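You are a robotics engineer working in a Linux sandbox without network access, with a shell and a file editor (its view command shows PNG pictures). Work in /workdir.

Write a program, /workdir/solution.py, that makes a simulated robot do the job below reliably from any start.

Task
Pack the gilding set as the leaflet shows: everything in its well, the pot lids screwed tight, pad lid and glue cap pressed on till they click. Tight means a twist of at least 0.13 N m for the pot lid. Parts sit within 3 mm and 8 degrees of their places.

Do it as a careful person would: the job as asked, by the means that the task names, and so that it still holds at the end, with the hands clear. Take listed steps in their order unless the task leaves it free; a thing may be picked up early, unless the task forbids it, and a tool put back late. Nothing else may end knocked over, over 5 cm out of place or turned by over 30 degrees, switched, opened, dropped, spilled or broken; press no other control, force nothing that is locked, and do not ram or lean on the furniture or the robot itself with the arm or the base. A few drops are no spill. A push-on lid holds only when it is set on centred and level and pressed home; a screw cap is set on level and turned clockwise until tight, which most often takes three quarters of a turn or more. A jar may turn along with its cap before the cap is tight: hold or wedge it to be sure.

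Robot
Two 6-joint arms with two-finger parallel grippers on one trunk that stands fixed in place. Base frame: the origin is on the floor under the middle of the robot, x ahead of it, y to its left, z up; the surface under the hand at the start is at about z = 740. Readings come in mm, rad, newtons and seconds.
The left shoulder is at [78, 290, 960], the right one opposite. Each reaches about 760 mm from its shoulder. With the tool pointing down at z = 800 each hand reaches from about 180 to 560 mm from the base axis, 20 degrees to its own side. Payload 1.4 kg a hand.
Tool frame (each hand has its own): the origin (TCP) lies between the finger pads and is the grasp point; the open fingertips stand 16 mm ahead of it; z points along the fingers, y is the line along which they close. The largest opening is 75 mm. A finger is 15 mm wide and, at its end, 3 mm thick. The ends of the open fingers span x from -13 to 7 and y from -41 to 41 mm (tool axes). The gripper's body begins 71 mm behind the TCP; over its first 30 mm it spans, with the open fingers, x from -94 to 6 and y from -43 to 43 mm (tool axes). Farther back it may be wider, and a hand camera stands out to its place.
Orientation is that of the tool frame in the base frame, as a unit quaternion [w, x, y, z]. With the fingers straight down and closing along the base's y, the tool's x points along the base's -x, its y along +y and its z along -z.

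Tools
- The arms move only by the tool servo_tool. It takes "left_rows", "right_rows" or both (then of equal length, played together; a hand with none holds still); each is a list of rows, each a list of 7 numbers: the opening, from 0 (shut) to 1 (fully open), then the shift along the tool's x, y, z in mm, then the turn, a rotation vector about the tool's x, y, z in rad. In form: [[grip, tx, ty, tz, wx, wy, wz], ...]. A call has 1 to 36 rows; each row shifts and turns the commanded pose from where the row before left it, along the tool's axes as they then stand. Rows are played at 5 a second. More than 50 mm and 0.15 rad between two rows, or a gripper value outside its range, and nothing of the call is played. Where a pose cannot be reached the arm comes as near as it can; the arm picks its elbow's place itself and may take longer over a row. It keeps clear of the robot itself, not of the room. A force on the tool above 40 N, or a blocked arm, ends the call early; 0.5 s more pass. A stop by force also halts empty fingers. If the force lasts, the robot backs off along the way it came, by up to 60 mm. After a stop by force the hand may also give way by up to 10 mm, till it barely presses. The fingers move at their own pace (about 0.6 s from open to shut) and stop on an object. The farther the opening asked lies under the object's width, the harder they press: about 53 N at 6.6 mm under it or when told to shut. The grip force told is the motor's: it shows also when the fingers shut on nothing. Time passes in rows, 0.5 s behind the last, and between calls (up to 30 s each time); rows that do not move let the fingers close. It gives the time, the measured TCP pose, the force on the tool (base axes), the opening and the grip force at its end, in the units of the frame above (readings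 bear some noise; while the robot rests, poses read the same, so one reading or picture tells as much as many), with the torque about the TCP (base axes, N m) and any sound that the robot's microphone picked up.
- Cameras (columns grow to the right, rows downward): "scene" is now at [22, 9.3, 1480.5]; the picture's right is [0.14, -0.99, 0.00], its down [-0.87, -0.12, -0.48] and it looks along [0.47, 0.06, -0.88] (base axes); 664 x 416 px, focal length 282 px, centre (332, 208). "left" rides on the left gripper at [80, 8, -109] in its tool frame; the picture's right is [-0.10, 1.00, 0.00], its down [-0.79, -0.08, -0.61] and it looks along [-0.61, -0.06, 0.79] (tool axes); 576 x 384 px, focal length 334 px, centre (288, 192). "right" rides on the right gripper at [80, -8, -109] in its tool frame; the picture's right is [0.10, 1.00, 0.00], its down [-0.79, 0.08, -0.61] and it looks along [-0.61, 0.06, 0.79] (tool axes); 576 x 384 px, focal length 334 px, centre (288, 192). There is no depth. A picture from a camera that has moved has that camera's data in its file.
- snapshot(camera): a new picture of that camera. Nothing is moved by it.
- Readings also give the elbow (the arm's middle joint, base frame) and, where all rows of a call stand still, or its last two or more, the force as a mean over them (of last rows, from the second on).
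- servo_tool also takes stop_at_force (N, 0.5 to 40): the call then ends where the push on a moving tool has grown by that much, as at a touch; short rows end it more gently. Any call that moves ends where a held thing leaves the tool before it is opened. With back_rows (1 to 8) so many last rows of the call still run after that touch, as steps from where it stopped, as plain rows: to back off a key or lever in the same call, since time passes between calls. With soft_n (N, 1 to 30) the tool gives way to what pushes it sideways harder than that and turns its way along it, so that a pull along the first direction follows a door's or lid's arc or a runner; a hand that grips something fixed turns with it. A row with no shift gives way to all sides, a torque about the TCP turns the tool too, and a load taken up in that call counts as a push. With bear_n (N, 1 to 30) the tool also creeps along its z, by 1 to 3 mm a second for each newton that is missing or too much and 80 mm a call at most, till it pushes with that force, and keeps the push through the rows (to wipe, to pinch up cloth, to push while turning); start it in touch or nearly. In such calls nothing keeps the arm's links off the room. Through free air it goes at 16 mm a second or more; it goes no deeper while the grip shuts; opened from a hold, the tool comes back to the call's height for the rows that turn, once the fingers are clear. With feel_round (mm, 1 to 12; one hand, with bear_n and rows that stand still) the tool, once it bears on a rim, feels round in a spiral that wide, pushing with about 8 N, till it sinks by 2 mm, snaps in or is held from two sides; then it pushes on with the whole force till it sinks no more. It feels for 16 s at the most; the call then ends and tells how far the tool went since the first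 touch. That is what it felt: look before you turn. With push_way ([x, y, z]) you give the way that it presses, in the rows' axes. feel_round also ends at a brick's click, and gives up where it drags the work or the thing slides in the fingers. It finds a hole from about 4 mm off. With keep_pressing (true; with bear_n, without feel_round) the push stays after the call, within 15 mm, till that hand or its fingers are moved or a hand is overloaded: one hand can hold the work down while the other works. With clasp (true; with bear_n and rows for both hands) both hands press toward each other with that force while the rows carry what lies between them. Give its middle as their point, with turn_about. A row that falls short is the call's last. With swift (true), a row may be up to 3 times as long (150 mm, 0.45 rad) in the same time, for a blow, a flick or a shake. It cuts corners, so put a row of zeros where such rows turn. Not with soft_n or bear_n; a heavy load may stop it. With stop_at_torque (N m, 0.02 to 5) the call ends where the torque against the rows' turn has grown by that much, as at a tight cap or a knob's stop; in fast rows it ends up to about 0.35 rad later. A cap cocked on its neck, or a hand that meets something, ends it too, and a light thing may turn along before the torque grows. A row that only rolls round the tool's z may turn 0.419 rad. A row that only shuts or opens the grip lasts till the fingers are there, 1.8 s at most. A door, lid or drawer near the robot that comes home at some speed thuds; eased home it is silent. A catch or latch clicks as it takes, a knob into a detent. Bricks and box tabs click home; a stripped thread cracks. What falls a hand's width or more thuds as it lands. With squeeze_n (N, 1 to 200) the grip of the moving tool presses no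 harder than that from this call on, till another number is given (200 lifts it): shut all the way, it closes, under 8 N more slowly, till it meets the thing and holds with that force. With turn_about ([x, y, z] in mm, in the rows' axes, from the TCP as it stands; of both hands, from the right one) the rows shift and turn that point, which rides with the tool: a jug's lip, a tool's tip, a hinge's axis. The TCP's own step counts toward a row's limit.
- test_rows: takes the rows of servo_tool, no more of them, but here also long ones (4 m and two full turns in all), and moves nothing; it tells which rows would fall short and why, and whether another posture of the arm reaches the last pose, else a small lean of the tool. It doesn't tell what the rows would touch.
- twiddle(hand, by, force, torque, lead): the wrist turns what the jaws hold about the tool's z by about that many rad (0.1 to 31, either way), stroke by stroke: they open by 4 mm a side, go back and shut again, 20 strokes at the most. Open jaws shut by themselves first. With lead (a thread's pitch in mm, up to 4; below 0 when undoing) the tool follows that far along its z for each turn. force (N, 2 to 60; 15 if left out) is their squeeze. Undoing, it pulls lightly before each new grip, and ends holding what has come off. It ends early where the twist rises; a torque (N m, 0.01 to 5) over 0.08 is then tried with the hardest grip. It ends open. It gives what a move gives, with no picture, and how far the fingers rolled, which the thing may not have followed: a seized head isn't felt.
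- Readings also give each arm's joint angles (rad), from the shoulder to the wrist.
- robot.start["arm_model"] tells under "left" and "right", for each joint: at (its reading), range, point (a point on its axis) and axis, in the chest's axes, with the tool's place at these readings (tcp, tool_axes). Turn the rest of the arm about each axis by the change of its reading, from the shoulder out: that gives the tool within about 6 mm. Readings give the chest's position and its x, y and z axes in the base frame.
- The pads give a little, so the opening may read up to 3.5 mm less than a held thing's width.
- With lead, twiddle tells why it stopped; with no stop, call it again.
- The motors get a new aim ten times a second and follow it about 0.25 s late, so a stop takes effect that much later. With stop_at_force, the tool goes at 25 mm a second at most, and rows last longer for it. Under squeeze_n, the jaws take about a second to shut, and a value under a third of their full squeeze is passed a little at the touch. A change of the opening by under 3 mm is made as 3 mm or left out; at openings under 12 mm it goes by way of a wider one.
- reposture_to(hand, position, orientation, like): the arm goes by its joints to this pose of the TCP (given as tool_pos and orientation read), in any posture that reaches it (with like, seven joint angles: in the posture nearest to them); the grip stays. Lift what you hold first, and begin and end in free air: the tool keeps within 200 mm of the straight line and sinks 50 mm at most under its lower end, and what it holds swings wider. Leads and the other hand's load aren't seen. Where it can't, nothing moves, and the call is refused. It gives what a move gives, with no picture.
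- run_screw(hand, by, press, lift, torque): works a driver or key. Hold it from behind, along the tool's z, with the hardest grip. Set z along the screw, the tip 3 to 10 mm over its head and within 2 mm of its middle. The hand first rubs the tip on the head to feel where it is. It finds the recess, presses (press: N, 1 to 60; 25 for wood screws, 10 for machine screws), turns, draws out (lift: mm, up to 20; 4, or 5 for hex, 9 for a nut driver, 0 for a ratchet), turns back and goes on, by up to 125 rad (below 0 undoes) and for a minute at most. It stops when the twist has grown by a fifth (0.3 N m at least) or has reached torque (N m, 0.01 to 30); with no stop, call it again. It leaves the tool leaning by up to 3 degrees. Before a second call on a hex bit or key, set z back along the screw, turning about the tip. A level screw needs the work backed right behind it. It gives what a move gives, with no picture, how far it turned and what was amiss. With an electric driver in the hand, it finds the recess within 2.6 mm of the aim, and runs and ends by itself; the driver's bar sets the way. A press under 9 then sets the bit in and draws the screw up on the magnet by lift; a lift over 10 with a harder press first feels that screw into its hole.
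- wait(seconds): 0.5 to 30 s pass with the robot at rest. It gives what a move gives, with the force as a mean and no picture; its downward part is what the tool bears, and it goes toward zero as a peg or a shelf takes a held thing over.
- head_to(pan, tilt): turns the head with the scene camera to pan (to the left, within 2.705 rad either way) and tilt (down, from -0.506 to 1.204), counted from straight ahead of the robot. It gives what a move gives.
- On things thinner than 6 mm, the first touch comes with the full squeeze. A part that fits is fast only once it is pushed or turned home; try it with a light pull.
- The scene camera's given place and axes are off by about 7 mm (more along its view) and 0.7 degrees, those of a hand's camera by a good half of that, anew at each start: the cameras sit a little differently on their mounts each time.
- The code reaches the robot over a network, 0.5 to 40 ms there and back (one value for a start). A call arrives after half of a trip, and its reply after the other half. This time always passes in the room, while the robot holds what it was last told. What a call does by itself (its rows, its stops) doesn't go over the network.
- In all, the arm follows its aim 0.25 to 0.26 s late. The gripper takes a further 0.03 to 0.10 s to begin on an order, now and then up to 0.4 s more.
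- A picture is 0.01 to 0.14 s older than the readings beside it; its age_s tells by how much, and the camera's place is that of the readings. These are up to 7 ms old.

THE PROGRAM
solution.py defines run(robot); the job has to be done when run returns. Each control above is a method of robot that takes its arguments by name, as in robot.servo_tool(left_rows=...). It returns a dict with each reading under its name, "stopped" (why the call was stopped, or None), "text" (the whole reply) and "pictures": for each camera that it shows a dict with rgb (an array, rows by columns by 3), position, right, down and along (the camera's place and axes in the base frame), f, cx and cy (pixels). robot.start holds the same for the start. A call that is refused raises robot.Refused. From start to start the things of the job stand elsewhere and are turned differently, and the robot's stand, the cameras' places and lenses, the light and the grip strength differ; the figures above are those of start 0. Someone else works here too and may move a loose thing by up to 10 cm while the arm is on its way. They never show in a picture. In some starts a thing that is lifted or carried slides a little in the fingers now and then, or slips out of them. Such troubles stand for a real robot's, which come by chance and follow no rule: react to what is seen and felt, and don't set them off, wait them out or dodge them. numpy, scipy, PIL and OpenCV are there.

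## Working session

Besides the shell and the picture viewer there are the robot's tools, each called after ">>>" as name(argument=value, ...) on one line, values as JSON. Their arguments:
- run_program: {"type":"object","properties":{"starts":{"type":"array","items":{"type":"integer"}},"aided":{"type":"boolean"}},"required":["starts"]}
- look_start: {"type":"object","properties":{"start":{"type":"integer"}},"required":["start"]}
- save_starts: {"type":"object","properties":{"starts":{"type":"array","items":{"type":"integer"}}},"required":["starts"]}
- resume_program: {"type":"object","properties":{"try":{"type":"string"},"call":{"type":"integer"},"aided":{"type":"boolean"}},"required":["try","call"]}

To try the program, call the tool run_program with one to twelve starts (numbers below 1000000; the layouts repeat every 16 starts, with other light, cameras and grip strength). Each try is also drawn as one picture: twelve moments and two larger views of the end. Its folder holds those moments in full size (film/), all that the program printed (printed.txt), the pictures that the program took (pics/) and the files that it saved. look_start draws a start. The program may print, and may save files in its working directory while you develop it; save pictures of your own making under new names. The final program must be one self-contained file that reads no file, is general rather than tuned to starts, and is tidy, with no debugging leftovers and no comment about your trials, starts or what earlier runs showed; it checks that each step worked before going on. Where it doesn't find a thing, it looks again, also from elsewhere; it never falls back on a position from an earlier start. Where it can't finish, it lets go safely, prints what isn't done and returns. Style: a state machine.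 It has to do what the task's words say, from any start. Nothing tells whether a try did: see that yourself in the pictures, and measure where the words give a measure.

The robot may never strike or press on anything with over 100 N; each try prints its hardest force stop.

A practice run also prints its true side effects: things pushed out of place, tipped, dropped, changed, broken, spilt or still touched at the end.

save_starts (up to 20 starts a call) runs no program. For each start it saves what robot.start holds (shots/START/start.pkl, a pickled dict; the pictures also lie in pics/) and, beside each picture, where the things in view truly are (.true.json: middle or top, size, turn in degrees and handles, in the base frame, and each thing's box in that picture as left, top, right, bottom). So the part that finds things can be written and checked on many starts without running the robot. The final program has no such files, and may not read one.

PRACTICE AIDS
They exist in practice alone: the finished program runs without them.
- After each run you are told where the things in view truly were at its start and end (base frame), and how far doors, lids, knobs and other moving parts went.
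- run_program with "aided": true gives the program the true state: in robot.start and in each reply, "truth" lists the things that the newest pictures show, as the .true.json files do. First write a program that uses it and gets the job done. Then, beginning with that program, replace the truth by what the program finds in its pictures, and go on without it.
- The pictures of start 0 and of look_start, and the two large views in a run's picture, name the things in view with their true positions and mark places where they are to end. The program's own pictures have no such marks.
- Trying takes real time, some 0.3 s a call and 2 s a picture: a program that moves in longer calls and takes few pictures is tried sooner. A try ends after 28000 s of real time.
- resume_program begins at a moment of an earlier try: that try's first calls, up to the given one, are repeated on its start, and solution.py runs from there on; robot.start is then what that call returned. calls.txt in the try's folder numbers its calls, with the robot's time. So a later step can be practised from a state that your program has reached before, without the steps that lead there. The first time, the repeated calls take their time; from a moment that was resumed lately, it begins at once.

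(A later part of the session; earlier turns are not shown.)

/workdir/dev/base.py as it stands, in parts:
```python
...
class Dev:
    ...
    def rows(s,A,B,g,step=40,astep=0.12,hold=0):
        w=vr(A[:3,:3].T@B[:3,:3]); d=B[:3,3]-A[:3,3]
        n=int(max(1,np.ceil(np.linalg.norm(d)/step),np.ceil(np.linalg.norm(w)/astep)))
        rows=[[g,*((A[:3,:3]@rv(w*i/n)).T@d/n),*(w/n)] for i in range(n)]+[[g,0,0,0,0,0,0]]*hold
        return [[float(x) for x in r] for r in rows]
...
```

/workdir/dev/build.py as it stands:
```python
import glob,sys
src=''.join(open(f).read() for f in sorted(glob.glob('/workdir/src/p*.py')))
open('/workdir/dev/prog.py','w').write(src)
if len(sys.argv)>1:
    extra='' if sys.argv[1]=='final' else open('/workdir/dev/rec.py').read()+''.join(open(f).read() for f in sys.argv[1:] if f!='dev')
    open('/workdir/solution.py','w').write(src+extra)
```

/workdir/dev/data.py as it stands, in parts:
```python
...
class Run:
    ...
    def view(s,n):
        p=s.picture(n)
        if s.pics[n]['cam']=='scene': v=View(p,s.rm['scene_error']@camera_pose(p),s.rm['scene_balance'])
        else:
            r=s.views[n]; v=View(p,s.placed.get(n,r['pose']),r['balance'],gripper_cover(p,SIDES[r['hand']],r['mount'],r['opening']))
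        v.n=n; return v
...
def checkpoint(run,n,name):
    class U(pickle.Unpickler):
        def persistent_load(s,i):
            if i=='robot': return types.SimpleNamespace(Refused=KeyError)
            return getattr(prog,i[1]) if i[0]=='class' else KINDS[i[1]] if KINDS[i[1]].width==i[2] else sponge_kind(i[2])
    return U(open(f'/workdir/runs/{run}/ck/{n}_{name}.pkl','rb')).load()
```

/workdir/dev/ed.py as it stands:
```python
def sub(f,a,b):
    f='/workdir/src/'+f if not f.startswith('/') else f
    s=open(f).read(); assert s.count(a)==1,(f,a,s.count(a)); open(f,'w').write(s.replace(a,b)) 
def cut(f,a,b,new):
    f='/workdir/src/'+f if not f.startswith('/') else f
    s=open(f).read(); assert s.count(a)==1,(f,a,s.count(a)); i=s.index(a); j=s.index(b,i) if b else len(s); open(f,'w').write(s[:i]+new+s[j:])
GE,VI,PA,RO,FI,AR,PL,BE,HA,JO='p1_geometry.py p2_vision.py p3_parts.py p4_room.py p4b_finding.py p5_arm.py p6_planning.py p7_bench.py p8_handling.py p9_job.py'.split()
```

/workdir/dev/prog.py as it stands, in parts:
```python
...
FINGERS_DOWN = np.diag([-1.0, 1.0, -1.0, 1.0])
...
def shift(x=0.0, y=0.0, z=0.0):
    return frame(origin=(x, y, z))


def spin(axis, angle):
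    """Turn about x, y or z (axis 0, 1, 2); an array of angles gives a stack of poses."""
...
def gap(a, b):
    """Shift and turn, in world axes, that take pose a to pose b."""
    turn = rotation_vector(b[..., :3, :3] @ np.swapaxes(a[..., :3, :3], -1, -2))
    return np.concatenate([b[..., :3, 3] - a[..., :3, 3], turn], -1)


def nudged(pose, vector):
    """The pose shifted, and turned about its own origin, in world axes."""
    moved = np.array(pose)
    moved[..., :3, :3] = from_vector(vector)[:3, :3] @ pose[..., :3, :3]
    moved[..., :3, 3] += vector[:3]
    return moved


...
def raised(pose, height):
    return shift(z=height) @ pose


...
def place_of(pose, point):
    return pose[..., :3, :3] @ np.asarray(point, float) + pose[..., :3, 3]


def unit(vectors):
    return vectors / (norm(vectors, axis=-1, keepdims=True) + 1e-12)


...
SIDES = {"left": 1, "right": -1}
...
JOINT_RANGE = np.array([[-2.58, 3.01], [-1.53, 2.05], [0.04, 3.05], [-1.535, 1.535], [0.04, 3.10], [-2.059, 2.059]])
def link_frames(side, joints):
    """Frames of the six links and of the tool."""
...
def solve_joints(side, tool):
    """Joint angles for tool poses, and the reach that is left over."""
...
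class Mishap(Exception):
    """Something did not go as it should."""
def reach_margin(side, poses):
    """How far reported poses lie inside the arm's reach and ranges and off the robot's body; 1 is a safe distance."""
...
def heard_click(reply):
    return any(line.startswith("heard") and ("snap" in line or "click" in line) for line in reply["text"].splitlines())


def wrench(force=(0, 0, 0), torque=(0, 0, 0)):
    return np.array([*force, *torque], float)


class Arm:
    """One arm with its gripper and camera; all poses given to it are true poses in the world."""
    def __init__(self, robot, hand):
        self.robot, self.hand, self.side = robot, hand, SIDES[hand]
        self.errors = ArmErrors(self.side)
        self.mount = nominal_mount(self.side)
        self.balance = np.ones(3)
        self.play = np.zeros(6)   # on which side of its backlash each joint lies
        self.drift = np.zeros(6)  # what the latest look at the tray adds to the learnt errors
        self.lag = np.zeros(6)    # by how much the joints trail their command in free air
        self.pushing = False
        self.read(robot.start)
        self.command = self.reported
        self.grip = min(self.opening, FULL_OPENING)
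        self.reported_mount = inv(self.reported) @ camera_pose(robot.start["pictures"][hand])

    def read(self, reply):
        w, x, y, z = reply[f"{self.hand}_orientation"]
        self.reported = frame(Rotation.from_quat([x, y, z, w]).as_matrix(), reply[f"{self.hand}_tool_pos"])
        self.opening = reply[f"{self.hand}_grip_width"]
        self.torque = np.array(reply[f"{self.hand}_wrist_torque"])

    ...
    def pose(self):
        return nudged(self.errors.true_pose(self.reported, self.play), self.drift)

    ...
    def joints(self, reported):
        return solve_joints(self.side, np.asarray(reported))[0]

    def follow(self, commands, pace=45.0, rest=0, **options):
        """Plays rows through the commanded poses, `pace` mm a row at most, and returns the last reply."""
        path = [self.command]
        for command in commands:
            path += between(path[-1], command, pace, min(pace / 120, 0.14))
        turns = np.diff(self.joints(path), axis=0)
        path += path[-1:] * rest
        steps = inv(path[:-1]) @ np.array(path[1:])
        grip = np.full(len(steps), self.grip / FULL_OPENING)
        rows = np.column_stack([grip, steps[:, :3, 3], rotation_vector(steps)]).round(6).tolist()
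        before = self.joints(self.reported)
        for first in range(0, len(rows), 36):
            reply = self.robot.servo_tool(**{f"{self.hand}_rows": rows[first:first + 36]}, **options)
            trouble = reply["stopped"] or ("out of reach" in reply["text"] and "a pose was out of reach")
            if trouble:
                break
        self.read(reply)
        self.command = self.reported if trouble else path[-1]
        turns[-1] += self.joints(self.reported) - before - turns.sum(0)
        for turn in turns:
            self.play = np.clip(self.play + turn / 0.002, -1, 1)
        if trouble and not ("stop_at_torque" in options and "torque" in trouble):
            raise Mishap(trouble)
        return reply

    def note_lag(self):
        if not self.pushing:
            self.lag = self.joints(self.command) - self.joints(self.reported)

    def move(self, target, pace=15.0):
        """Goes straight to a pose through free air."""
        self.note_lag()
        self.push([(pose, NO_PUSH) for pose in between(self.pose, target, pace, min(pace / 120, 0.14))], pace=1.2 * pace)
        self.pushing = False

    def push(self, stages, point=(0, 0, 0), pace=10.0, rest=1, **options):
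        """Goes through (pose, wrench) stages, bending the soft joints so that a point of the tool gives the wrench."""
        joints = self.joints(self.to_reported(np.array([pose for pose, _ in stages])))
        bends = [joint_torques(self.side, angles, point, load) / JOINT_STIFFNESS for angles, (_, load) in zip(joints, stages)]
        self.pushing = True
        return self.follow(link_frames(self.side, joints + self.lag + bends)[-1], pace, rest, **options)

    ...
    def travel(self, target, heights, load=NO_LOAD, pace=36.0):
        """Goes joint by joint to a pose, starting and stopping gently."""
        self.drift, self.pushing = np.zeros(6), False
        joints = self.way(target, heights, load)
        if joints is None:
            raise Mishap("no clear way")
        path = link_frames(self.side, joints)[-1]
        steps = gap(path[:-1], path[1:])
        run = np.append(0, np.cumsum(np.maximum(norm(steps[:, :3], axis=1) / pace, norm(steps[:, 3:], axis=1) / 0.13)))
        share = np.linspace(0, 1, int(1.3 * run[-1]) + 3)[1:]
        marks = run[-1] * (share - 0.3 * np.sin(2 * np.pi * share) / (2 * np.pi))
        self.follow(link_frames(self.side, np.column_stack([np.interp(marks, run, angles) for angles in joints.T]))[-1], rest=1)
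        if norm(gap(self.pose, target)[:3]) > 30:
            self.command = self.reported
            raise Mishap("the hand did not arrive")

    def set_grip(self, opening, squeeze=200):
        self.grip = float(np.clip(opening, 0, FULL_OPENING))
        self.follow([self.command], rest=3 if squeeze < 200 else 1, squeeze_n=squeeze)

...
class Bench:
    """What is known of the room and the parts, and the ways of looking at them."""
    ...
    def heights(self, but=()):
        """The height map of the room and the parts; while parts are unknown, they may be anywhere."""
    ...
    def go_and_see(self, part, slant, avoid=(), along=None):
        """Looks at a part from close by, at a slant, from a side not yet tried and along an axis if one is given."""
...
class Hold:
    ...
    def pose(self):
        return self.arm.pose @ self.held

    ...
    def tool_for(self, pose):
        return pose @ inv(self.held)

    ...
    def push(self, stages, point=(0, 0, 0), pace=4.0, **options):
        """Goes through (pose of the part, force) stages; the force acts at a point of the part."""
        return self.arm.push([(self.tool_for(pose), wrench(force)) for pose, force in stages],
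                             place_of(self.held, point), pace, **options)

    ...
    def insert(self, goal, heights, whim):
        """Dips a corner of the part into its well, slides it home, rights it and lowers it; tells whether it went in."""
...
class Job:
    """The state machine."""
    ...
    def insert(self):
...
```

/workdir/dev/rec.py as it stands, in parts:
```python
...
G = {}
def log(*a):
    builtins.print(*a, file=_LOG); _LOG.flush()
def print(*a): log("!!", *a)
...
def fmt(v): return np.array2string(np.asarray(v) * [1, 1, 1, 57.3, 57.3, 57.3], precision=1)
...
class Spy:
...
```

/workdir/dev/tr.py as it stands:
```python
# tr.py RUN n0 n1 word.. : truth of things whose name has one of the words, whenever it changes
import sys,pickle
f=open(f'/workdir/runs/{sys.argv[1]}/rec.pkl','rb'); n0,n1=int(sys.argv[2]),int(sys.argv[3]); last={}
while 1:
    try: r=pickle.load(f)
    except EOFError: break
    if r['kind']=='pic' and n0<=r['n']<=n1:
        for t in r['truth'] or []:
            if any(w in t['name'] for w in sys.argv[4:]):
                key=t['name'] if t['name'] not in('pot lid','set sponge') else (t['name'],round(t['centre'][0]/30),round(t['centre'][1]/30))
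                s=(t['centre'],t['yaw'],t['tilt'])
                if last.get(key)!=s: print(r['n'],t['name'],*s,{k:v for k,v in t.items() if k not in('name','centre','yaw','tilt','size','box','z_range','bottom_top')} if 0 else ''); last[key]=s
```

```bash
cd /workdir && sed -n 1,212p src/p1_geometry.py
```

```text
"""Packs the gilding set as its leaflet shows.

Lengths are in mm, angles in rad.  Poses are 4x4 matrices in a world frame that is tied to the tray and lies
close to the robot's base frame.  A part's own frame has its origin in the middle of its underside, z up.
"""
import enum
import functools
import itertools
from dataclasses import dataclass

import cv2
import numpy as np
from numpy.linalg import inv, norm
from scipy.ndimage import gaussian_filter1d, maximum_filter1d
from scipy.optimize import least_squares
from scipy.spatial import ConvexHull
from scipy.spatial.transform import Rotation

# ---------------------------------------------------------------------------------------------- geometry

UP = np.array([0.0, 0.0, 1.0])
FINGERS_DOWN = np.diag([-1.0, 1.0, -1.0, 1.0])


def frame(rotation=np.eye(3), origin=(0, 0, 0)):
    pose = np.eye(4)
    pose[:3, :3] = rotation
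    pose[:3, 3] = origin
    return pose


def shift(x=0.0, y=0.0, z=0.0):
    return frame(origin=(x, y, z))


def spin(axis, angle):
    """Turn about x, y or z (axis 0, 1, 2); an array of angles gives a stack of poses."""
    angle = np.asarray(angle, float)
    pose = np.zeros(angle.shape + (4, 4))
    i, j = (axis + 1) % 3, (axis + 2) % 3
    pose[..., axis, axis] = pose[..., 3, 3] = 1
    pose[..., i, i] = pose[..., j, j] = np.cos(angle)
    pose[..., j, i] = np.sin(angle)
    pose[..., i, j] = -np.sin(angle)
    return pose


def from_vector(vector):
    """Pose from a shift (first three numbers) and a rotation vector (last three)."""
    return frame(cv2.Rodrigues(np.array(vector[3:], float))[0], vector[:3])


def rotation_vector(pose):
    return Rotation.from_matrix(pose[..., :3, :3]).as_rotvec()


def gap(a, b):
    """Shift and turn, in world axes, that take pose a to pose b."""
    turn = rotation_vector(b[..., :3, :3] @ np.swapaxes(a[..., :3, :3], -1, -2))
    return np.concatenate([b[..., :3, 3] - a[..., :3, 3], turn], -1)


def nudged(pose, vector):
    """The pose shifted, and turned about its own origin, in world axes."""
    moved = np.array(pose)
    moved[..., :3, :3] = from_vector(vector)[:3, :3] @ pose[..., :3, :3]
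    moved[..., :3, 3] += vector[:3]
    return moved


def between(start, end, stride, turn):
    """Poses from one to another, the last included, in steps no longer than a stride and a turn."""
    way = gap(start, end)
    count = int(max(norm(way[:3]) / stride, norm(way[3:]) / turn)) + 1
    return [nudged(start, way * (i + 1) / count) for i in range(count)]


def raised(pose, height):
    return shift(z=height) @ pose


def apply(pose, points):
    return np.asarray(points, float) @ np.swapaxes(pose[..., :3, :3], -1, -2) + pose[..., None, :3, 3]


def place_of(pose, point):
    return pose[..., :3, :3] @ np.asarray(point, float) + pose[..., :3, 3]


def unit(vectors):
    return vectors / (norm(vectors, axis=-1, keepdims=True) + 1e-12)


def wrap(angle, period=2 * np.pi):
    return (angle + period / 2) % period - period / 2


def heading(pose):
    return np.arctan2(pose[1, 0], pose[0, 0])


def lean(pose):
    return np.arccos(np.clip(pose[2, 2], -1, 1))


def upright(x, y, z, yaw=0.0):
    return shift(x, y, z) @ spin(2, yaw)


# -------------------------------------------------------------------------------------------- kinematics

SIDES = {"left": 1, "right": -1}
SHOULDER = np.array([60.0, 300.0, 960.0])
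SHOULDER_OUT, UPPER_ARM, FOREARM, WRIST, ELBOW_BEND = 20.0, 264.0, 252.2, 73.9, 0.2402
TOOL_OFFSET = np.array([44.0, 0.0, 166.4])
JOINT_STIFFNESS = np.array([80.0, 80.0, 80.0, 10.0, 10.0, 10.0])
JOINT_RANGE = np.array([[-2.58, 3.01], [-1.53, 2.05], [0.04, 3.05], [-1.535, 1.535], [0.04, 3.10], [-2.059, 2.059]])


def link_frames(side, joints):
    """Frames of the six links and of the tool."""
    q = np.moveaxis(np.asarray(joints), -1, 0)
    steps = (shift(*SHOULDER * [1, side, 1]) @ spin(2, -side * q[0]),
             shift(x=SHOULDER_OUT) @ spin(1, q[1]),
             shift(z=UPPER_ARM) @ spin(1, q[2] - ELBOW_BEND),
             shift(z=FOREARM) @ spin(1, q[3] + ELBOW_BEND),
             shift(z=WRIST) @ spin(0, -side * (q[4] - np.pi / 2)),
             spin(2, -side * q[5]),
             shift(*TOOL_OFFSET))
    return list(itertools.accumulate(steps, np.matmul))


def solve_joints(side, tool):
    """Joint angles for tool poses, and the reach that is left over."""
    wrist = place_of(tool, -TOOL_OFFSET) - SHOULDER * [1, side, 1]
    azimuth = np.arctan2(wrist[..., 1], wrist[..., 0])
    local = spin(2, -azimuth) @ tool
    yaw = np.arcsin(np.clip(local[..., 1, 2], -1, 1))
    pitch = np.arctan2(local[..., 0, 2], local[..., 2, 2]) % (2 * np.pi)
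    out = np.hypot(wrist[..., 0], wrist[..., 1]) - SHOULDER_OUT - WRIST * np.sin(pitch)
    rise = wrist[..., 2] - WRIST * np.cos(pitch)
    span = np.hypot(out, rise)
    elbow = np.arccos(np.clip((span ** 2 - UPPER_ARM ** 2 - FOREARM ** 2) / (2 * UPPER_ARM * FOREARM), -1, 1))
    shoulder = np.arctan2(out, rise) - np.arctan2(FOREARM * np.sin(elbow), UPPER_ARM + FOREARM * np.cos(elbow))
    rest = spin(0, yaw) @ spin(1, -pitch) @ local
    roll = np.arctan2(rest[..., 1, 0], rest[..., 0, 0])
    joints = np.stack([-side * azimuth, shoulder, elbow + ELBOW_BEND, pitch - shoulder - elbow - ELBOW_BEND,
                       np.pi / 2 + side * yaw, -side * roll], -1)
    return joints, UPPER_ARM + FOREARM - span


def joint_torques(side, joints, point, wrench):
    """What the joints must give (N m) for a force (N) and a torque (N m) at a point of the tool."""
    poses = link_frames(side, joints + 1e-4 * np.eye(7, 6))[-1] @ shift(*point)
    return gap(poses[6], poses[:6]) * [10, 10, 10, 1e4, 1e4, 1e4] @ wrench


def gravity_torques(side, joints):
    """Rough weight on the shoulder, the elbow and the two wrist joints (N m)."""
    links = link_frames(side, joints)
    loads = [(mass, place_of(link, centre)) for link, mass, centre in
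             zip(links[1:6], (1.4, 1.0, 0.45, 0.4, 0.75), ((0, 0, 130), (0, 0, 125), (0, 0, 55), (0, 0, 10), (5, 0, 75)))]
    axes = (links[1][..., :3, 1], links[2][..., :3, 1], links[3][..., :3, 1], -side * links[4][..., :3, 0])
    return np.stack([sum((np.cross(centre - links[i + 1][..., :3, 3], -UP) * axis).sum(-1) * mass * 9.81e-3
                         for mass, centre in loads[i:]) for i, axis in enumerate(axes)], -1)


class ArmErrors:
    """Learns how the true tool pose differs from the one that the motors report."""

    SPREAD = np.concatenate([np.radians([2.0, 1.0, 1.5, 2.5, 2.5, 2.5]),  # joint offsets
                             np.radians([0.08, 0.15, 0.5, 0.5]),           # sag under weight
                             np.radians([0.2, 0.2]),                       # play taken up by weight
                             np.radians([0.12, 0.08, 0.08, 0.12]),         # play taken up by motion
                             [12, 12, 6], np.radians([0.4, 0.6, 0.5]),     # the arm's foot
                             [0.8, 0.8, 0.8], np.radians([0.15, 0.15, 0.15])])  # the tool
    SCATTER = np.array([0.6, 0.6, 0.4, 0.002, 0.002, 0.002])

    def __init__(self, side):
        self.side = side
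        self.weights = np.zeros(len(self.SPREAD))
        self.samples = []

    def _model(self, weights, joints, torques, play):
        p = weights * self.SPREAD
        q = joints + p[:6]
        q[..., 1:5] += p[6:10] * (torques - [10, 5.3, 0, 0])
        q[..., 3:5] += p[10:12] * np.tanh(torques[..., 2:] / 0.06)
        q[..., [0, 3, 4, 5]] += p[12:16] * play[..., [0, 3, 4, 5]]
        foot = shift(*SHOULDER * [1, self.side, 1])
        return foot @ from_vector(p[16:22]) @ inv(foot) @ link_frames(self.side, q)[-1] @ from_vector(p[22:28])

    def true_pose(self, reported, play=np.zeros(6)):
        joints = solve_joints(self.side, reported)[0]
        nominal = link_frames(self.side, joints)[-1]
        return self._model(self.weights, joints, gravity_torques(self.side, joints), play) @ inv(nominal) @ reported

    def reported_pose(self, true, play=np.zeros(6)):
        reported = true
        for _ in range(4):
            reported = reported @ inv(self.true_pose(reported, play)) @ true
        return reported

    def learn(self, reported, play, true):
        joints = solve_joints(self.side, reported)[0]
        self.samples.append((joints, gravity_torques(self.side, joints), play.copy(), true))
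        joints, torques, plays, poses = (np.array(column) for column in zip(*self.samples))

        def misfit(weights):
            return np.append(gap(self._model(weights, joints, torques, plays), poses) / self.SCATTER, weights)

        self.weights = least_squares(misfit, self.weights, loss="soft_l1", f_scale=3, max_nfev=6).x
```

```bash
cd /workdir/dev && cat > t_arr.py <<'EOF'
from data import *
for run,n0,nv,n1 in (("024_start17",1353,1357,1358),("024_start16",1781,1785,1787)):
    R=Run(run); j=checkpoint(run,n1,"recover"); j0=checkpoint(run,n0,"inspect")
    v=R.views[nv]; print(run,v['hand'],[a.hand for a in j.bench.unparked])
    for a in j.bench.arms:
        print(a.hand,'now',a.reported[:3,3],a.joints(a.reported),'z',a.reported[:3,2], reach_margin(a.side,a.reported))
    print('from',v['reported'][:3,3],solve_joints(SIDES[v['hand']],v['reported']))
    # replay the choice
    b=j.bench; part=j.step.part
    tried=[unit(R.view(n).pose[:3,3]-part.middle) for n in (nv-2,nv)]
    arm=[a for a in b.arms if a.hand==v['hand']][0]; arm.reported=arm.command=v['reported']; b.unparked=[arm]
    def follow(self,commands,*a,**k):
        print('follow',self.hand); print(np.hstack([self.joints(commands),commands[:,:3,3],reach_margin(self.side,commands)[:,None]])[::2]); self.reported=self.command=commands[-1]
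    Arm.follow=follow; Bench.look=lambda *a:None
    b.go_and_see(part,0.6,tried)
EOF
python t_arr.py
```

```text
024_start17 right ['right']
left now [ 267.8  470.1 1005.4] [-0.59  0.12  1.6   1.42  1.58 -0.6 ] z [-0.    0.01 -1.  ] 1.657677541432946
right now [ 254.1 -495.7  972.4] [-0.68  0.13  1.72  1.29  1.59 -0.68] z [-0.01 -0.02 -1.  ] 3.5652861894503465
from [489.36 -37.26 821.8 ] (array([0.54, 0.77, 1.4 , 0.75, 1.8 , 1.79]), np.float64(84.52208095003027))
follow right
[[   0.51    0.75    1.41    0.76    1.79    1.71  491.41  -54.32  827.06    4.94]
 [   0.43    0.72    1.42    0.81    1.78    1.56  493.44  -90.87  838.43    7.13]
 [   0.35    0.67    1.43    0.85    1.76    1.38  491.9  -133.51  851.96    8.89]
 [   0.24    0.62    1.45    0.91    1.75    1.17  484.82 -183.59  868.38    8.91]
 [   0.12    0.55    1.47    0.98    1.72    0.92  470.07 -239.48  887.58    7.97]
 [  -0.      0.48    1.49    1.05    1.7     0.65  446.73 -296.97  908.62    6.94]
 [  -0.14    0.41    1.51    1.12    1.68    0.38  416.09 -350.8   929.91    5.88]
 [  -0.27    0.35    1.53    1.19    1.65    0.11  381.34 -396.72  949.78    4.86]
 [  -0.38    0.29    1.54    1.26    1.63   -0.13  346.27 -432.77  967.04    3.93]
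 [  -0.49    0.23    1.56    1.32    1.61   -0.35  313.43 -459.57  981.41    3.09]
 [  -0.58    0.18    1.58    1.37    1.6    -0.54  282.96 -479.42  993.53    2.34]]
follow left
[[ -0.56   0.17   1.58   1.4    1.55  -0.65 284.27 469.02 996.03   1.97]
 [ -0.49   0.21   1.54   1.37   1.54  -0.71 311.69 461.04 990.57   2.31]
 [ -0.41   0.27   1.5    1.35   1.52  -0.78 342.31 448.31 983.83   2.68]
 [ -0.32   0.33   1.44   1.32   1.51  -0.86 376.86 428.59 975.28   3.11]
 [ -0.21   0.4    1.39   1.28   1.49  -0.95 414.43 399.43 964.54   3.6 ]
 [ -0.1    0.48   1.32   1.24   1.47  -1.06 452.26 359.12 951.51   4.15]
 [  0.03   0.57   1.25   1.2    1.44  -1.17 486.31 307.74 936.48   4.73]
 [  0.15   0.65   1.18   1.16   1.42  -1.27 512.19 248.81 920.41   5.31]
 [  0.26   0.73   1.12   1.13   1.4   -1.37 527.58 188.72 904.71   4.89]
 [  0.36   0.8    1.06   1.09   1.38  -1.46 533.52 131.95 890.18   4.29]
 [  0.45   0.86   1.01   1.07   1.36  -1.54 532.27  81.38 877.46   3.81]
 [  0.53   0.88   0.97   1.06   1.35  -1.61 523.01  38.23 877.14   3.4 ]
 [  0.59   0.93   0.94   1.04   1.34  -1.66 514.65   0.72 867.52   3.08]
 [  0.63   0.98   0.91   1.01   1.33  -1.7  510.65 -23.83 849.92   2.9 ]]
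024_start16 right ['left']
left now [499.5 -27.4 812.3] [ 0.65  0.97  1.08  0.84  1.34 -1.64] z [ 0.06 -0.33 -0.94] 4.482244152282163
right now [ 273.6 -490.5 1001.4] [-0.65  0.19  1.53  1.42  1.56 -0.63] z [ 0.01  0.01 -1.  ] 1.6379699482404362
from [492.97 -46.97 845.09] (array([0.48, 0.73, 1.39, 0.74, 1.68, 1.5 ]), np.float64(82.8410293031992))
follow right
[[   0.45    0.71    1.4     0.76    1.68    1.44  494.63  -64.62  849.79    8.37]
 [   0.37    0.67    1.41    0.81    1.67    1.3   495.87 -102.61  860.02    8.54]
 [   0.28    0.63    1.42    0.86    1.66    1.13  493.27 -147.31  872.35    8.75]
 [   0.18    0.58    1.44    0.92    1.65    0.94  484.52 -199.98  887.45    8.84]
 [   0.06    0.51    1.46    0.99    1.63    0.71  467.24 -258.29  905.14    7.83]
 [  -0.08    0.45    1.48    1.06    1.61    0.46  440.68 -317.    924.39    6.73]
 [  -0.21    0.38    1.51    1.14    1.6     0.2   406.79 -370.16  943.6     5.61]
 [  -0.34    0.31    1.53    1.22    1.58   -0.04  369.63 -413.52  961.18    4.55]
 [  -0.46    0.25    1.55    1.28    1.57   -0.26  333.36 -445.94  976.18    3.59]
 [  -0.56    0.2     1.56    1.34    1.55   -0.45  300.04 -469.13  988.61    2.75]
 [  -0.65    0.15    1.58    1.4     1.54   -0.63  268.56 -486.1   999.43    1.97]]
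follow left
[[  0.65   0.94   1.08   0.87   1.34  -1.64 497.01 -25.51 827.18   4.48]
 [  0.65   0.88   1.01   0.99   1.34  -1.65 493.88 -24.46 870.57   3.73]
 [  0.65   0.97   0.91   1.     1.34  -1.65 505.11 -34.8  854.93   2.86]]
```

```bash
cd /workdir/dev && python tr.py 024_start17 1195 1262 "gold fl" "blue" "pot lid" | grep -v "\[[23][0-9][0-9]\.0" | head -40; cd ..; awk '/^COVER \[1[12][0-9][0-9]\].*blue/,/^RECOVER \[1257\]/' runs/024_start17/log.txt | cut -c1-150 | head -50
```

```text
1204 gold flake pot [524.0, 33.0, 776.0] 0.0 20 
1204 blue flake pot [521.0, -35.0, 771.0] 0.0 0 
1204 pot lid [521.0, -31.0, 793.0] 179.0 2 
1204 pot lid [522.0, 101.0, 782.0] -20.0 0 
1204 pot lid [528.0, 33.0, 786.0] 55.0 20 
1204 pot lid [552.0, 358.0, 756.0] 117.0 0 
1207 pot lid [522.0, -32.0, 796.0] 179.0 1 
1209 pot lid [522.0, -33.0, 794.0] 179.0 0 
1223 blue flake pot [522.0, -34.0, 771.0] 0.0 0 
1223 pot lid [522.0, -34.0, 785.0] 178.0 0 
1236 gold flake pot [525.0, 33.0, 776.0] 0.0 20 
1236 blue flake pot [521.0, -35.0, 771.0] -1.0 0 
1236 pot lid [521.0, -35.0, 784.0] 40.0 0 
1244 blue flake pot [522.0, -34.0, 771.0] -3.0 0 
1244 pot lid [522.0, -34.0, 783.0] -100.0 0 
1252 gold flake pot [525.0, 34.0, 776.0] 0.0 20 
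1252 pot lid [522.0, -34.0, 783.0] 121.0 0 
1252 pot lid [528.0, 34.0, 786.0] 55.0 20 
1262 gold flake pot [525.0, 33.0, 776.0] 0.0 20 
1262 blue flake pot [521.0, -35.0, 771.0] 0.0 0 
1262 pot lid [521.0, -35.0, 782.0] 88.0 0 
1262 pot lid [528.0, 33.0, 786.0] 55.0 20 
COVER [1186] t2070 real3043 lid onto the blue pot
   watch lid v1188 drift [ 1.2  1.5 -0.6  0.  -0.4  0.3] s0.75 n70 moved [ 0.2 -0.1 -0.3 -0.   0.1  0. ] est-true [ 0.9 -0.7 -1. ] tilt 2/2 yaw -73/-1
   watch lid v1190 drift [-0.3  0.3 -0.5  0.  -0.3  0.2] s0.75 n70 moved [ 0.3 -0.  -0.4  0.1  0.1 -0.1] est-true [ 0.4 -0.5 -0.2] tilt 0/0 yaw -75/17
   watch lid v1192 drift [-0.2 -0.1 -0.3  0.  -0.2  0.1] s0.67 n63 moved [ 0.1  0.1 -0.2 -0.   0.1  0. ] est-true [ 0.6  0.3 -0.3] tilt 0/0 yaw -75/17
     push [1197] [-0.  -0.  -0.3] err [ 0.3 -0.8  9.1 -0.1 -0.3  0.1] F [ 1.8 -1.9  2.8] T [0.07 0.1  0.02] w 36.3
     push [1198] [-0.  -0.  -0.7] err [ 1.8 -0.5  9.  -0.2 -0.1  0.1] F [-1.2 -0.8  2.3] T [0.01 0.01 0.01] w 36.3
     push [1199] [-0.  -0.  -0.7] err [ 4.7  0.4  9.2 -0.4 -0.7  0.3] F [ 0.6 -0.3  2. ] T [ 0.03 -0.01  0.02] w 36.3
     push [1200] [-0.  -0.  -0.7] err [ 5.4  0.3  9.5 -0.2 -1.   0.2] F [ 4.8 -2.7 -0.5] T [0.03 0.01 0.02] w 36.3
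     push [1201] [-0.  -0.  -0.7] err [ 7.2  0.   9.2 -0.3 -1.5  0.2] F [-0.2  0.   0.8] T [-0.01 -0.07  0.02] w 36.3
     push [1202] [-0.  -0.  -2.5] err [ 6.1 -0.5  8.6 -0.3 -1.4  0.3] F [ 0.  -0.7  4. ] T [0.01 0.01 0.  ] w 36.3
     push [1203] [0. 0. 0.] err [-1.7  3.9 11.1  1.   0.9  0.2] F [-1.1  0.7 -0.7] T [0.03 0.   0.03] w 36.3
   watch lid v1204 drift [ 0.1 -0.  -0.8  0.  -0.2  0.2] s0.60 n56 moved [-0.2  0.1  0.3 -0.   1.1  0.1] est-true [ 0.3 -0.2 -0.5] tilt 2/2 yaw -75/17
   watch lid v1205 drift [-0.  -0.  -0.8  0.  -0.2  0.2] s0.63 n59 moved [-0.   0.   0.1 -0.   0.   0. ] est-true [ 0.4 -0.2 -0.6] tilt 2/2 yaw -75/17
   watch lid v1207 drift [-0.1 -0.  -0.8  0.  -0.2  0.2] s0.72 n67 moved [ 0.3 -0.1 -0.3 -0.  -0.   0.1] est-true [ 0.1  0.1 -0.2] tilt 1/1 yaw -75/17
   watch lid v1209 drift [-0.2 -0.  -0.3 -0.  -0.2  0.1] s0.69 n64 moved [ 0.1 -0.  -0.2 -0.1  0.1  0.1] est-true [0.3 0.2 0.2] tilt 0/0 yaw -75/179
     push [1214] [-0.  -0.  -0.3] err [ 0.8 -1.8  9.9 -0.2 -0.2 -0.1] F [ 5.5 -3.4  0.6] T [0.03 0.08 0.01] w 36.3
     push [1215] [-0.  -0.  -0.7] err [ 0.8 -2.2  8.9 -0.1 -0.4 -0.2] F [-8.9  6.3  0.5] T [-0.08 -0.02  0.01] w 36.3
     push [1216] [-0.  -0.  -0.7] err [-2.  -0.1  4.9  0.4  0.2 -0.3] F [0.5 0.4 0.6] T [-0.04 -0.01 -0.02] w 36.3
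     push [1217] [-0.  -0.  -2.5] err [-2.4  0.4  2.6  0.4  0.3 -0.3] F [-2.2  1.4  2. ] T [ 0.   -0.1  -0.02] w 36.3
     push [1218] [-0.  -0.  -0.4] err [-1.1  0.1  3.8  0.5  0.1 -0.3] F [ 6.3 -4.8 -1.1] T [0.05 0.03 0.  ] w 36.3
SCREW [1220] t2126 real3170 lid onto the blue pot
     turn [1224] 2 err [-0.5  0.7 -1.9 -0.3  0.3  0.3] F [1.5 0.  0.3] T [-0.05  0.    0.  ] w 49.8
     turn [1226] 2 err [-0.1  0.6  0.8  0.1  0.   0.2] F [2.2 0.8 0.1] T [-0.06  0.02 -0.01] w 49.8
     turn [1228] 15 err [ 2.1 -2.9 -3.9 -0.3 -0.   1.6] F [-0.6 -3.1 -0.8] T [ 0.07 -0.06  0.29] w 36.3
     turn [1229] 1 err [ 1.7 -2.8 -0.   0.3 -0.4 -1.1] F [0.9 0.4 2.4] T [-0.03  0.01  0.27] w 36.3
     turn [1230] 1 err [-0.6 -0.8 -0.4  0.3 -0.2 -0.6] F [1.7 2.7 2.2] T [-0.11  0.03  0.29] w 36.3
     turn [1231] 1 err [-0.1 -0.2 -0.2  0.3 -0.3 -0.4] F [2.9 2.3 1.8] T [-0.11  0.07  0.3 ] w 36.3
     turn [1232] 1 err [-0.  -0.3  0.   0.2 -0.4 -0.3] F [2.  2.7 2.6] T [-0.16  0.07  0.28] w 36.3
     turn [1233] 1 err [-0.1  0.6 -0.2  0.1 -0.2  0.2] F [1.5 1.2 1.5] T [0.01 0.01 0.01] w 36.3
     turn [1235] 7 err [-0.8  2.7  1.9  0.3 -0.3  0.1] F [-8.  -3.9 -0.1] T [ 0.   -0.01 -0.06] w 50.5
     turn [1237] 1 err [-0.6  0.2  0.4  0.1  0.   0.1] F [-3.4 -1.4  1.4] T [-0.04 -0.01  0.01] w 50.5
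     turn [1238] 2 err [0.6 1.1 1.7 0.1 0.  0.1] F [ 0.4  0.7 -0.2] T [ 0.01  0.04 -0.04] w 50.5
     turn [1240] 15 err [ 1.2 -2.7 -1.   0.1  0.1  0.1] F [-2.6 -1.6  1.3] T [ 0.   -0.04  0.05] w 36.6
     turn [1241] 1 err [ 0.3  0.   0.1 -0.1  0.1  0.1] F [-10.3  -8.5   1.2] T [ 0.06 -0.05  0.05] w 36.6
     turn [1243] 7 err [-0.7 -1.6 -2.7 -0.2 -0.1 -0.1] F [-2.  -0.7  1.4] T [-0.02 -0.01 -0.03] w 49.8
     turn [1245] 2 err [ 0.1 -0.4  2.7 -0.3 -0.  -0.1] F [ 7.9  2.8 -0.8] T [-0.01  0.04  0.01] w 49.8
     turn [1246] 1 err [ 0.1  0.1 -0.8  0.1  0.2 -0. ] F [0.3 0.9 0.5] T [-0.02  0.01  0.  ] w 49.8
     turn [1248] 15 err [-0.1 -1.6 -2.1 -0.   0.2  0.4] F [-1.6 -2.   2. ] T [ 0.02 -0.04  0.08] w 36.6
     turn [1249] 1 err [ 0.2 -0.3 -0.  -0.1 -0.1 -0. ] F [-2.6 -1.7  0.9] T [-0.04 -0.07  0.02] w 36.6
     turn [1251] 7 err [-1.   1.6 -1.   0.1  0.1  0. ] F [-1.9  0.1  0.4] T [-0.04  0.01 -0.05] w 49.5
     turn [1253] 2 err [-0.4  0.6  2.4  0.1  0.2 -0. ] F [0.5 0.5 1.2] T [-0.01  0.02 -0.04] w 49.5
     turn [1254] 1 err [-2.  -1.2 -5.1 -0.4  0.4 -0.1] F [ 2.7  2.  -0.5] T [-0.04  0.    0.02] w 49.5
     turn [1255] 1 err [ 0.4  1.4  1.5  0.3 -0.2  0.4] F [-11.   -4.2  -0.6] T [ 0.07 -0.08  0.04] w 49.5
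  [1257 2208.5] servo_tool {'stop_at_torque': 0.32} STOP: stopped in row 19 (right hand): the held thing left the tool; the commanded pose is now the 
!! SCREW: stopped in row 19 (right hand): the held thing left the tool; the commanded pose is now the measured one
RECOVER [1257] t2208 real3317 lid onto the blue pot
COVER [1276] t2239 real3347 lid onto the blue pot
   watch lid v1278 drift [-0.8 -0.  -0.6  0.1 -0.1 -0. ] s0.86 n80 moved [ 0.1  0.  -0.2  0.1 -0.  -0.1] est-true [ 0.9  0.9 -0.4] tilt 1/1 yaw -74/63
   watch lid v1280 drift [-0.3  0.  -0.2  0.1 -0.1  0. ] s0.79 n73 moved [ 0.1 -0.1 -0.1  0.   0.   0. ] est-true [ 0.6  1.1 -0.8] tilt 1/1 yaw -75/62
   watch lid v1282 drift [-0.4  0.3 -0.4  0.1 -0.1  0.1] s0.81 n74 moved [ 0.1 -0.1 -0.2 -0.   0.1  0. ] est-true [ 0.9  0.8 -0.6] tilt 0/1 yaw -75/62
```

```bash
cd /workdir/dev && cat > /tmp/e2.py <<'EOF'
from ed import *
cut(AR, '''        for first in range(0, len(rows), 36):''', '''    def note_lag(self):''', '''        for first in range(0, len(rows), 36):
            reply = self.robot.servo_tool(**{f"{self.hand}_rows": rows[first:first + 36]}, **options)
            self.clicked |= heard_click(reply)
            if reply["stopped"]:
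                break
        self.read(reply)
        self.command = self.reported if reply["stopped"] else path[-1]
        turns[-1] += self.joints(self.reported) - before - turns.sum(0)
        for turn in turns:
            self.play = np.clip(self.play + turn / 0.002, -1, 1)
        if reply["stopped"]:
            raise Mishap(reply["stopped"])

    def straighten(self):
        """Puts the arm, in free air, back into its usual posture and its command in step with its pose."""
        joints = np.clip(self.joints(raised(self.reported, 15)), *(JOINT_RANGE + [0.1, -0.1]).T)
        pose = link_frames(self.side, joints)[-1]
        x, y, z, w = Rotation.from_matrix(pose[:3, :3]).as_quat().tolist()
        self.read(self.robot.reposture_to(hand=self.hand, position=pose[:3, 3].tolist(), orientation=[w, x, y, z],
                                          like=np.insert(joints, 2, 0).tolist()))
        self.command, self.pushing = pose, False

''')
sub(AR, '''`pace` mm a row at most, and returns the last reply."""''', '''`pace` mm a row at most."""''')
sub(AR, '''        self.pushing = False
        self.read(robot.start)''', '''        self.pushing = False
        self.clicked = False
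        self.read(robot.start)''')
sub(AR, '''        return self.follow(link_frames(self.side, joints + self.lag + bends)[-1], pace, rest, **options)''', '''        self.follow(link_frames(self.side, joints + self.lag + bends)[-1], pace, rest, **options)''')
sub(AR, '''        if norm(gap(self.pose, target)[:3]) > 30:
            self.command = self.reported
            raise''', '''        if norm(gap(self.pose, target)[:3]) > 30:
            raise''')
sub(HA, '''        return self.arm.push([(self.tool_for(pose), wrench(force)) for pose, force in stages],
                             place_of(self.held, point), pace, **options)''', '''        self.arm.push([(self.tool_for(pose), wrench(force)) for pose, force in stages], place_of(self.held, point), pace, **options)''')
EOF
cat ed.py; PYTHONPATH=. python /tmp/e2.py; cat > x_rp.py <<'EOF'
def run(robot):
    robot = Spy(robot); job = G["job"] = Job(robot); b = job.bench
    for arm in b.arms:
        H = b.heights()
        P = shift(380, 200 * arm.side, 900) @ spin(2, 0.5) @ spin(1, -0.3) @ FINGERS_DOWN
        Q = shift(270, 480 * arm.side, 1000) @ FINGERS_DOWN
        arm.travel(P, H); log("at P", fmt(gap(P, arm.reported)), robot.last[arm.hand + "_joint angles"], arm.joints(arm.reported))
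        arm.command = nudged(arm.command, np.array([3, 4, -8, 0.03, 0.02, 0.06]))
        try: arm.travel(Q, H)
        except Mishap as e: log(e)
        log("at Q corrupt", fmt(gap(Q, arm.reported)))
        t = robot.t; r0 = arm.reported; arm.straighten(); log("straightened", robot.t - t, fmt(gap(r0, arm.reported)), fmt(gap(arm.command, arm.reported)), arm.opening)
        arm.travel(P, H); log("at P", fmt(gap(P, arm.reported)))
        arm.set_grip(30)
        t = robot.t; r0 = arm.reported; arm.straighten(); log("straightened", robot.t - t, fmt(gap(r0, arm.reported)), fmt(gap(arm.command, arm.reported)), arm.opening)
        arm.travel(Q, H); log("at Q", fmt(gap(Q, arm.reported)))
EOF
cd .. && python dev/build.py dev/x_rp.py
```

```text
def sub(f,a,b):
    f='/workdir/src/'+f if not f.startswith('/') else f
    s=open(f).read(); assert s.count(a)==1,(f,a,s.count(a)); open(f,'w').write(s.replace(a,b)) 
def cut(f,a,b,new):
    f='/workdir/src/'+f if not f.startswith('/') else f
    s=open(f).read(); assert s.count(a)==1,(f,a,s.count(a)); i=s.index(a); j=s.index(b,i) if b else len(s); open(f,'w').write(s[:i]+new+s[j:])
GE,VI,PA,RO,FI,AR,PL,BE,HA,JO='p1_geometry.py p2_vision.py p3_parts.py p4_room.py p4b_finding.py p5_arm.py p6_planning.py p7_bench.py p8_handling.py p9_job.py'.split()
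```

>>> run_program(starts=[16], aided=true)

```text
start 16: the program ran to its end; ended at 32 s after 14 calls; force stops 0; side effects: none; picture: runs/025_start16/film.png
truly, at the start (base frame, mm): magenta flake pot middle [598.0, 124.0, 766.0], turned -96.0 degrees; gold flake pot middle [398.0, 407.0, 766.0], turned 132.0 degrees; blue flake pot middle [422.0, 301.0, 766.0], turned -143.0 degrees; green flake pot middle [308.0, 442.0, 760.0], turned 102.0 degrees; set sponge middle [547.0, -198.0, 763.0], turned -128.0 degrees; set sponge middle [326.0, -236.0, 763.0], turned 66.0 degrees; felt glue pad middle [280.0, -93.0, 757.0], turned -145.0 degrees; new star stamp middle [402.0, -303.0, 772.0], turned 57.0 degrees; new heart stamp middle [474.0, -274.0, 772.0], turned -1.0 degrees; tacky glue dropper middle [320.0, -342.0, 770.0], turned -133.0 degrees; stubby dusting brush middle [362.0, -62.0, 782.0], turned -108.0 degrees; pot lid middle [332.0, 350.0, 756.0], turned -90.0 degrees; pot lid middle [356.0, 74.0, 756.0], turned 113.0 degrees; pot lid middle [357.0, 261.0, 756.0], turned -108.0 degrees; pot lid middle [507.0, 480.0, 745.0], turned -99.0 degrees; glue pad lid middle [447.0, -230.0, 757.0], turned -90.0 degrees
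truly, at the end (base frame, mm): magenta flake pot middle [598.0, 124.0, 766.0], turned -96.0 degrees; gold flake pot middle [398.0, 407.0, 766.0], turned 132.0 degrees; blue flake pot middle [422.0, 301.0, 766.0], turned -143.0 degrees; green flake pot middle [308.0, 442.0, 760.0], turned 102.0 degrees; set sponge middle [547.0, -198.0, 763.0], turned -128.0 degrees; set sponge middle [326.0, -236.0, 763.0], turned 66.0 degrees; felt glue pad middle [280.0, -93.0, 757.0], turned -145.0 degrees; new star stamp middle [402.0, -303.0, 772.0], turned 57.0 degrees; new heart stamp middle [474.0, -274.0, 772.0], turned -1.0 degrees; tacky glue dropper middle [320.0, -342.0, 770.0], turned -133.0 degrees; stubby dusting brush middle [362.0, -62.0, 782.0], turned -108.0 degrees; pot lid middle [332.0, 350.0, 756.0], turned -90.0 degrees; pot lid middle [356.0, 74.0, 756.0], turned 113.0 degrees; pot lid middle [357.0, 261.0, 756.0], turned -108.0 degrees; pot lid middle [507.0, 480.0, 745.0], turned -99.0 degrees; glue pad lid middle [447.0, -230.0, 757.0], turned -90.0 degrees
```

```bash
cd /workdir && cut -c1-330 runs/025_start16/log.txt
```

```text
at P [-0.3 -3.4 -1.  -0.1  0.2 -0.6] [0.326, 0.213, 0.0, 1.899, 0.826, 1.785, 0.796] [0.33 0.21 1.9  0.82 1.79 0.79]
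at Q corrupt [12.4  5.7 -3.8 -1.5 -0.9 -3.2]
straightened 0.8000000000000007 [ 6.1  4.1 13.8  1.2 -1.5 -0.1] [-0.3 -0.5 -0.2  0.1 -0.  -0.1] 75.1
at P [-1.1  2.7  0.7 -0.2  0.2  0.1]
straightened 0.8000000000000007 [-0.7  0.  12.2  0.1  0.5  0.1] [-0.7 -0.  -2.8  0.1  0.5  0.1] 30.2
at Q [-1.   0.1 -2.6 -0.1  0.3  0.1]
at P [ 1.  -1.   2.6 -0.2 -0.3 -0.4] [0.298, 0.175, 0.0, 1.939, 0.731, 1.518, -0.19] [ 0.3   0.17  1.94  0.73  1.52 -0.19]
at Q corrupt [-20.6   8.5  10.3  -1.5  -1.   -3.4]
straightened 0.6999999999999993 [ 7.  -4.6 14.4 -1.2 -1.8  0.1] [-0.1  0.6  0.3  0.  -0.1  0.1] 75.1
at P [ 0.2 -1.6  3.3  0.1 -0.1 -0.2]
straightened 0.8000000000000007 [-1.4 -0.8 11.  -0.1  0.6 -0. ] [-1.4 -0.8 -4.  -0.1  0.6 -0. ] 30.5
at Q [ 0.2  0.8 -1.6  0.   0.   0.1]
```

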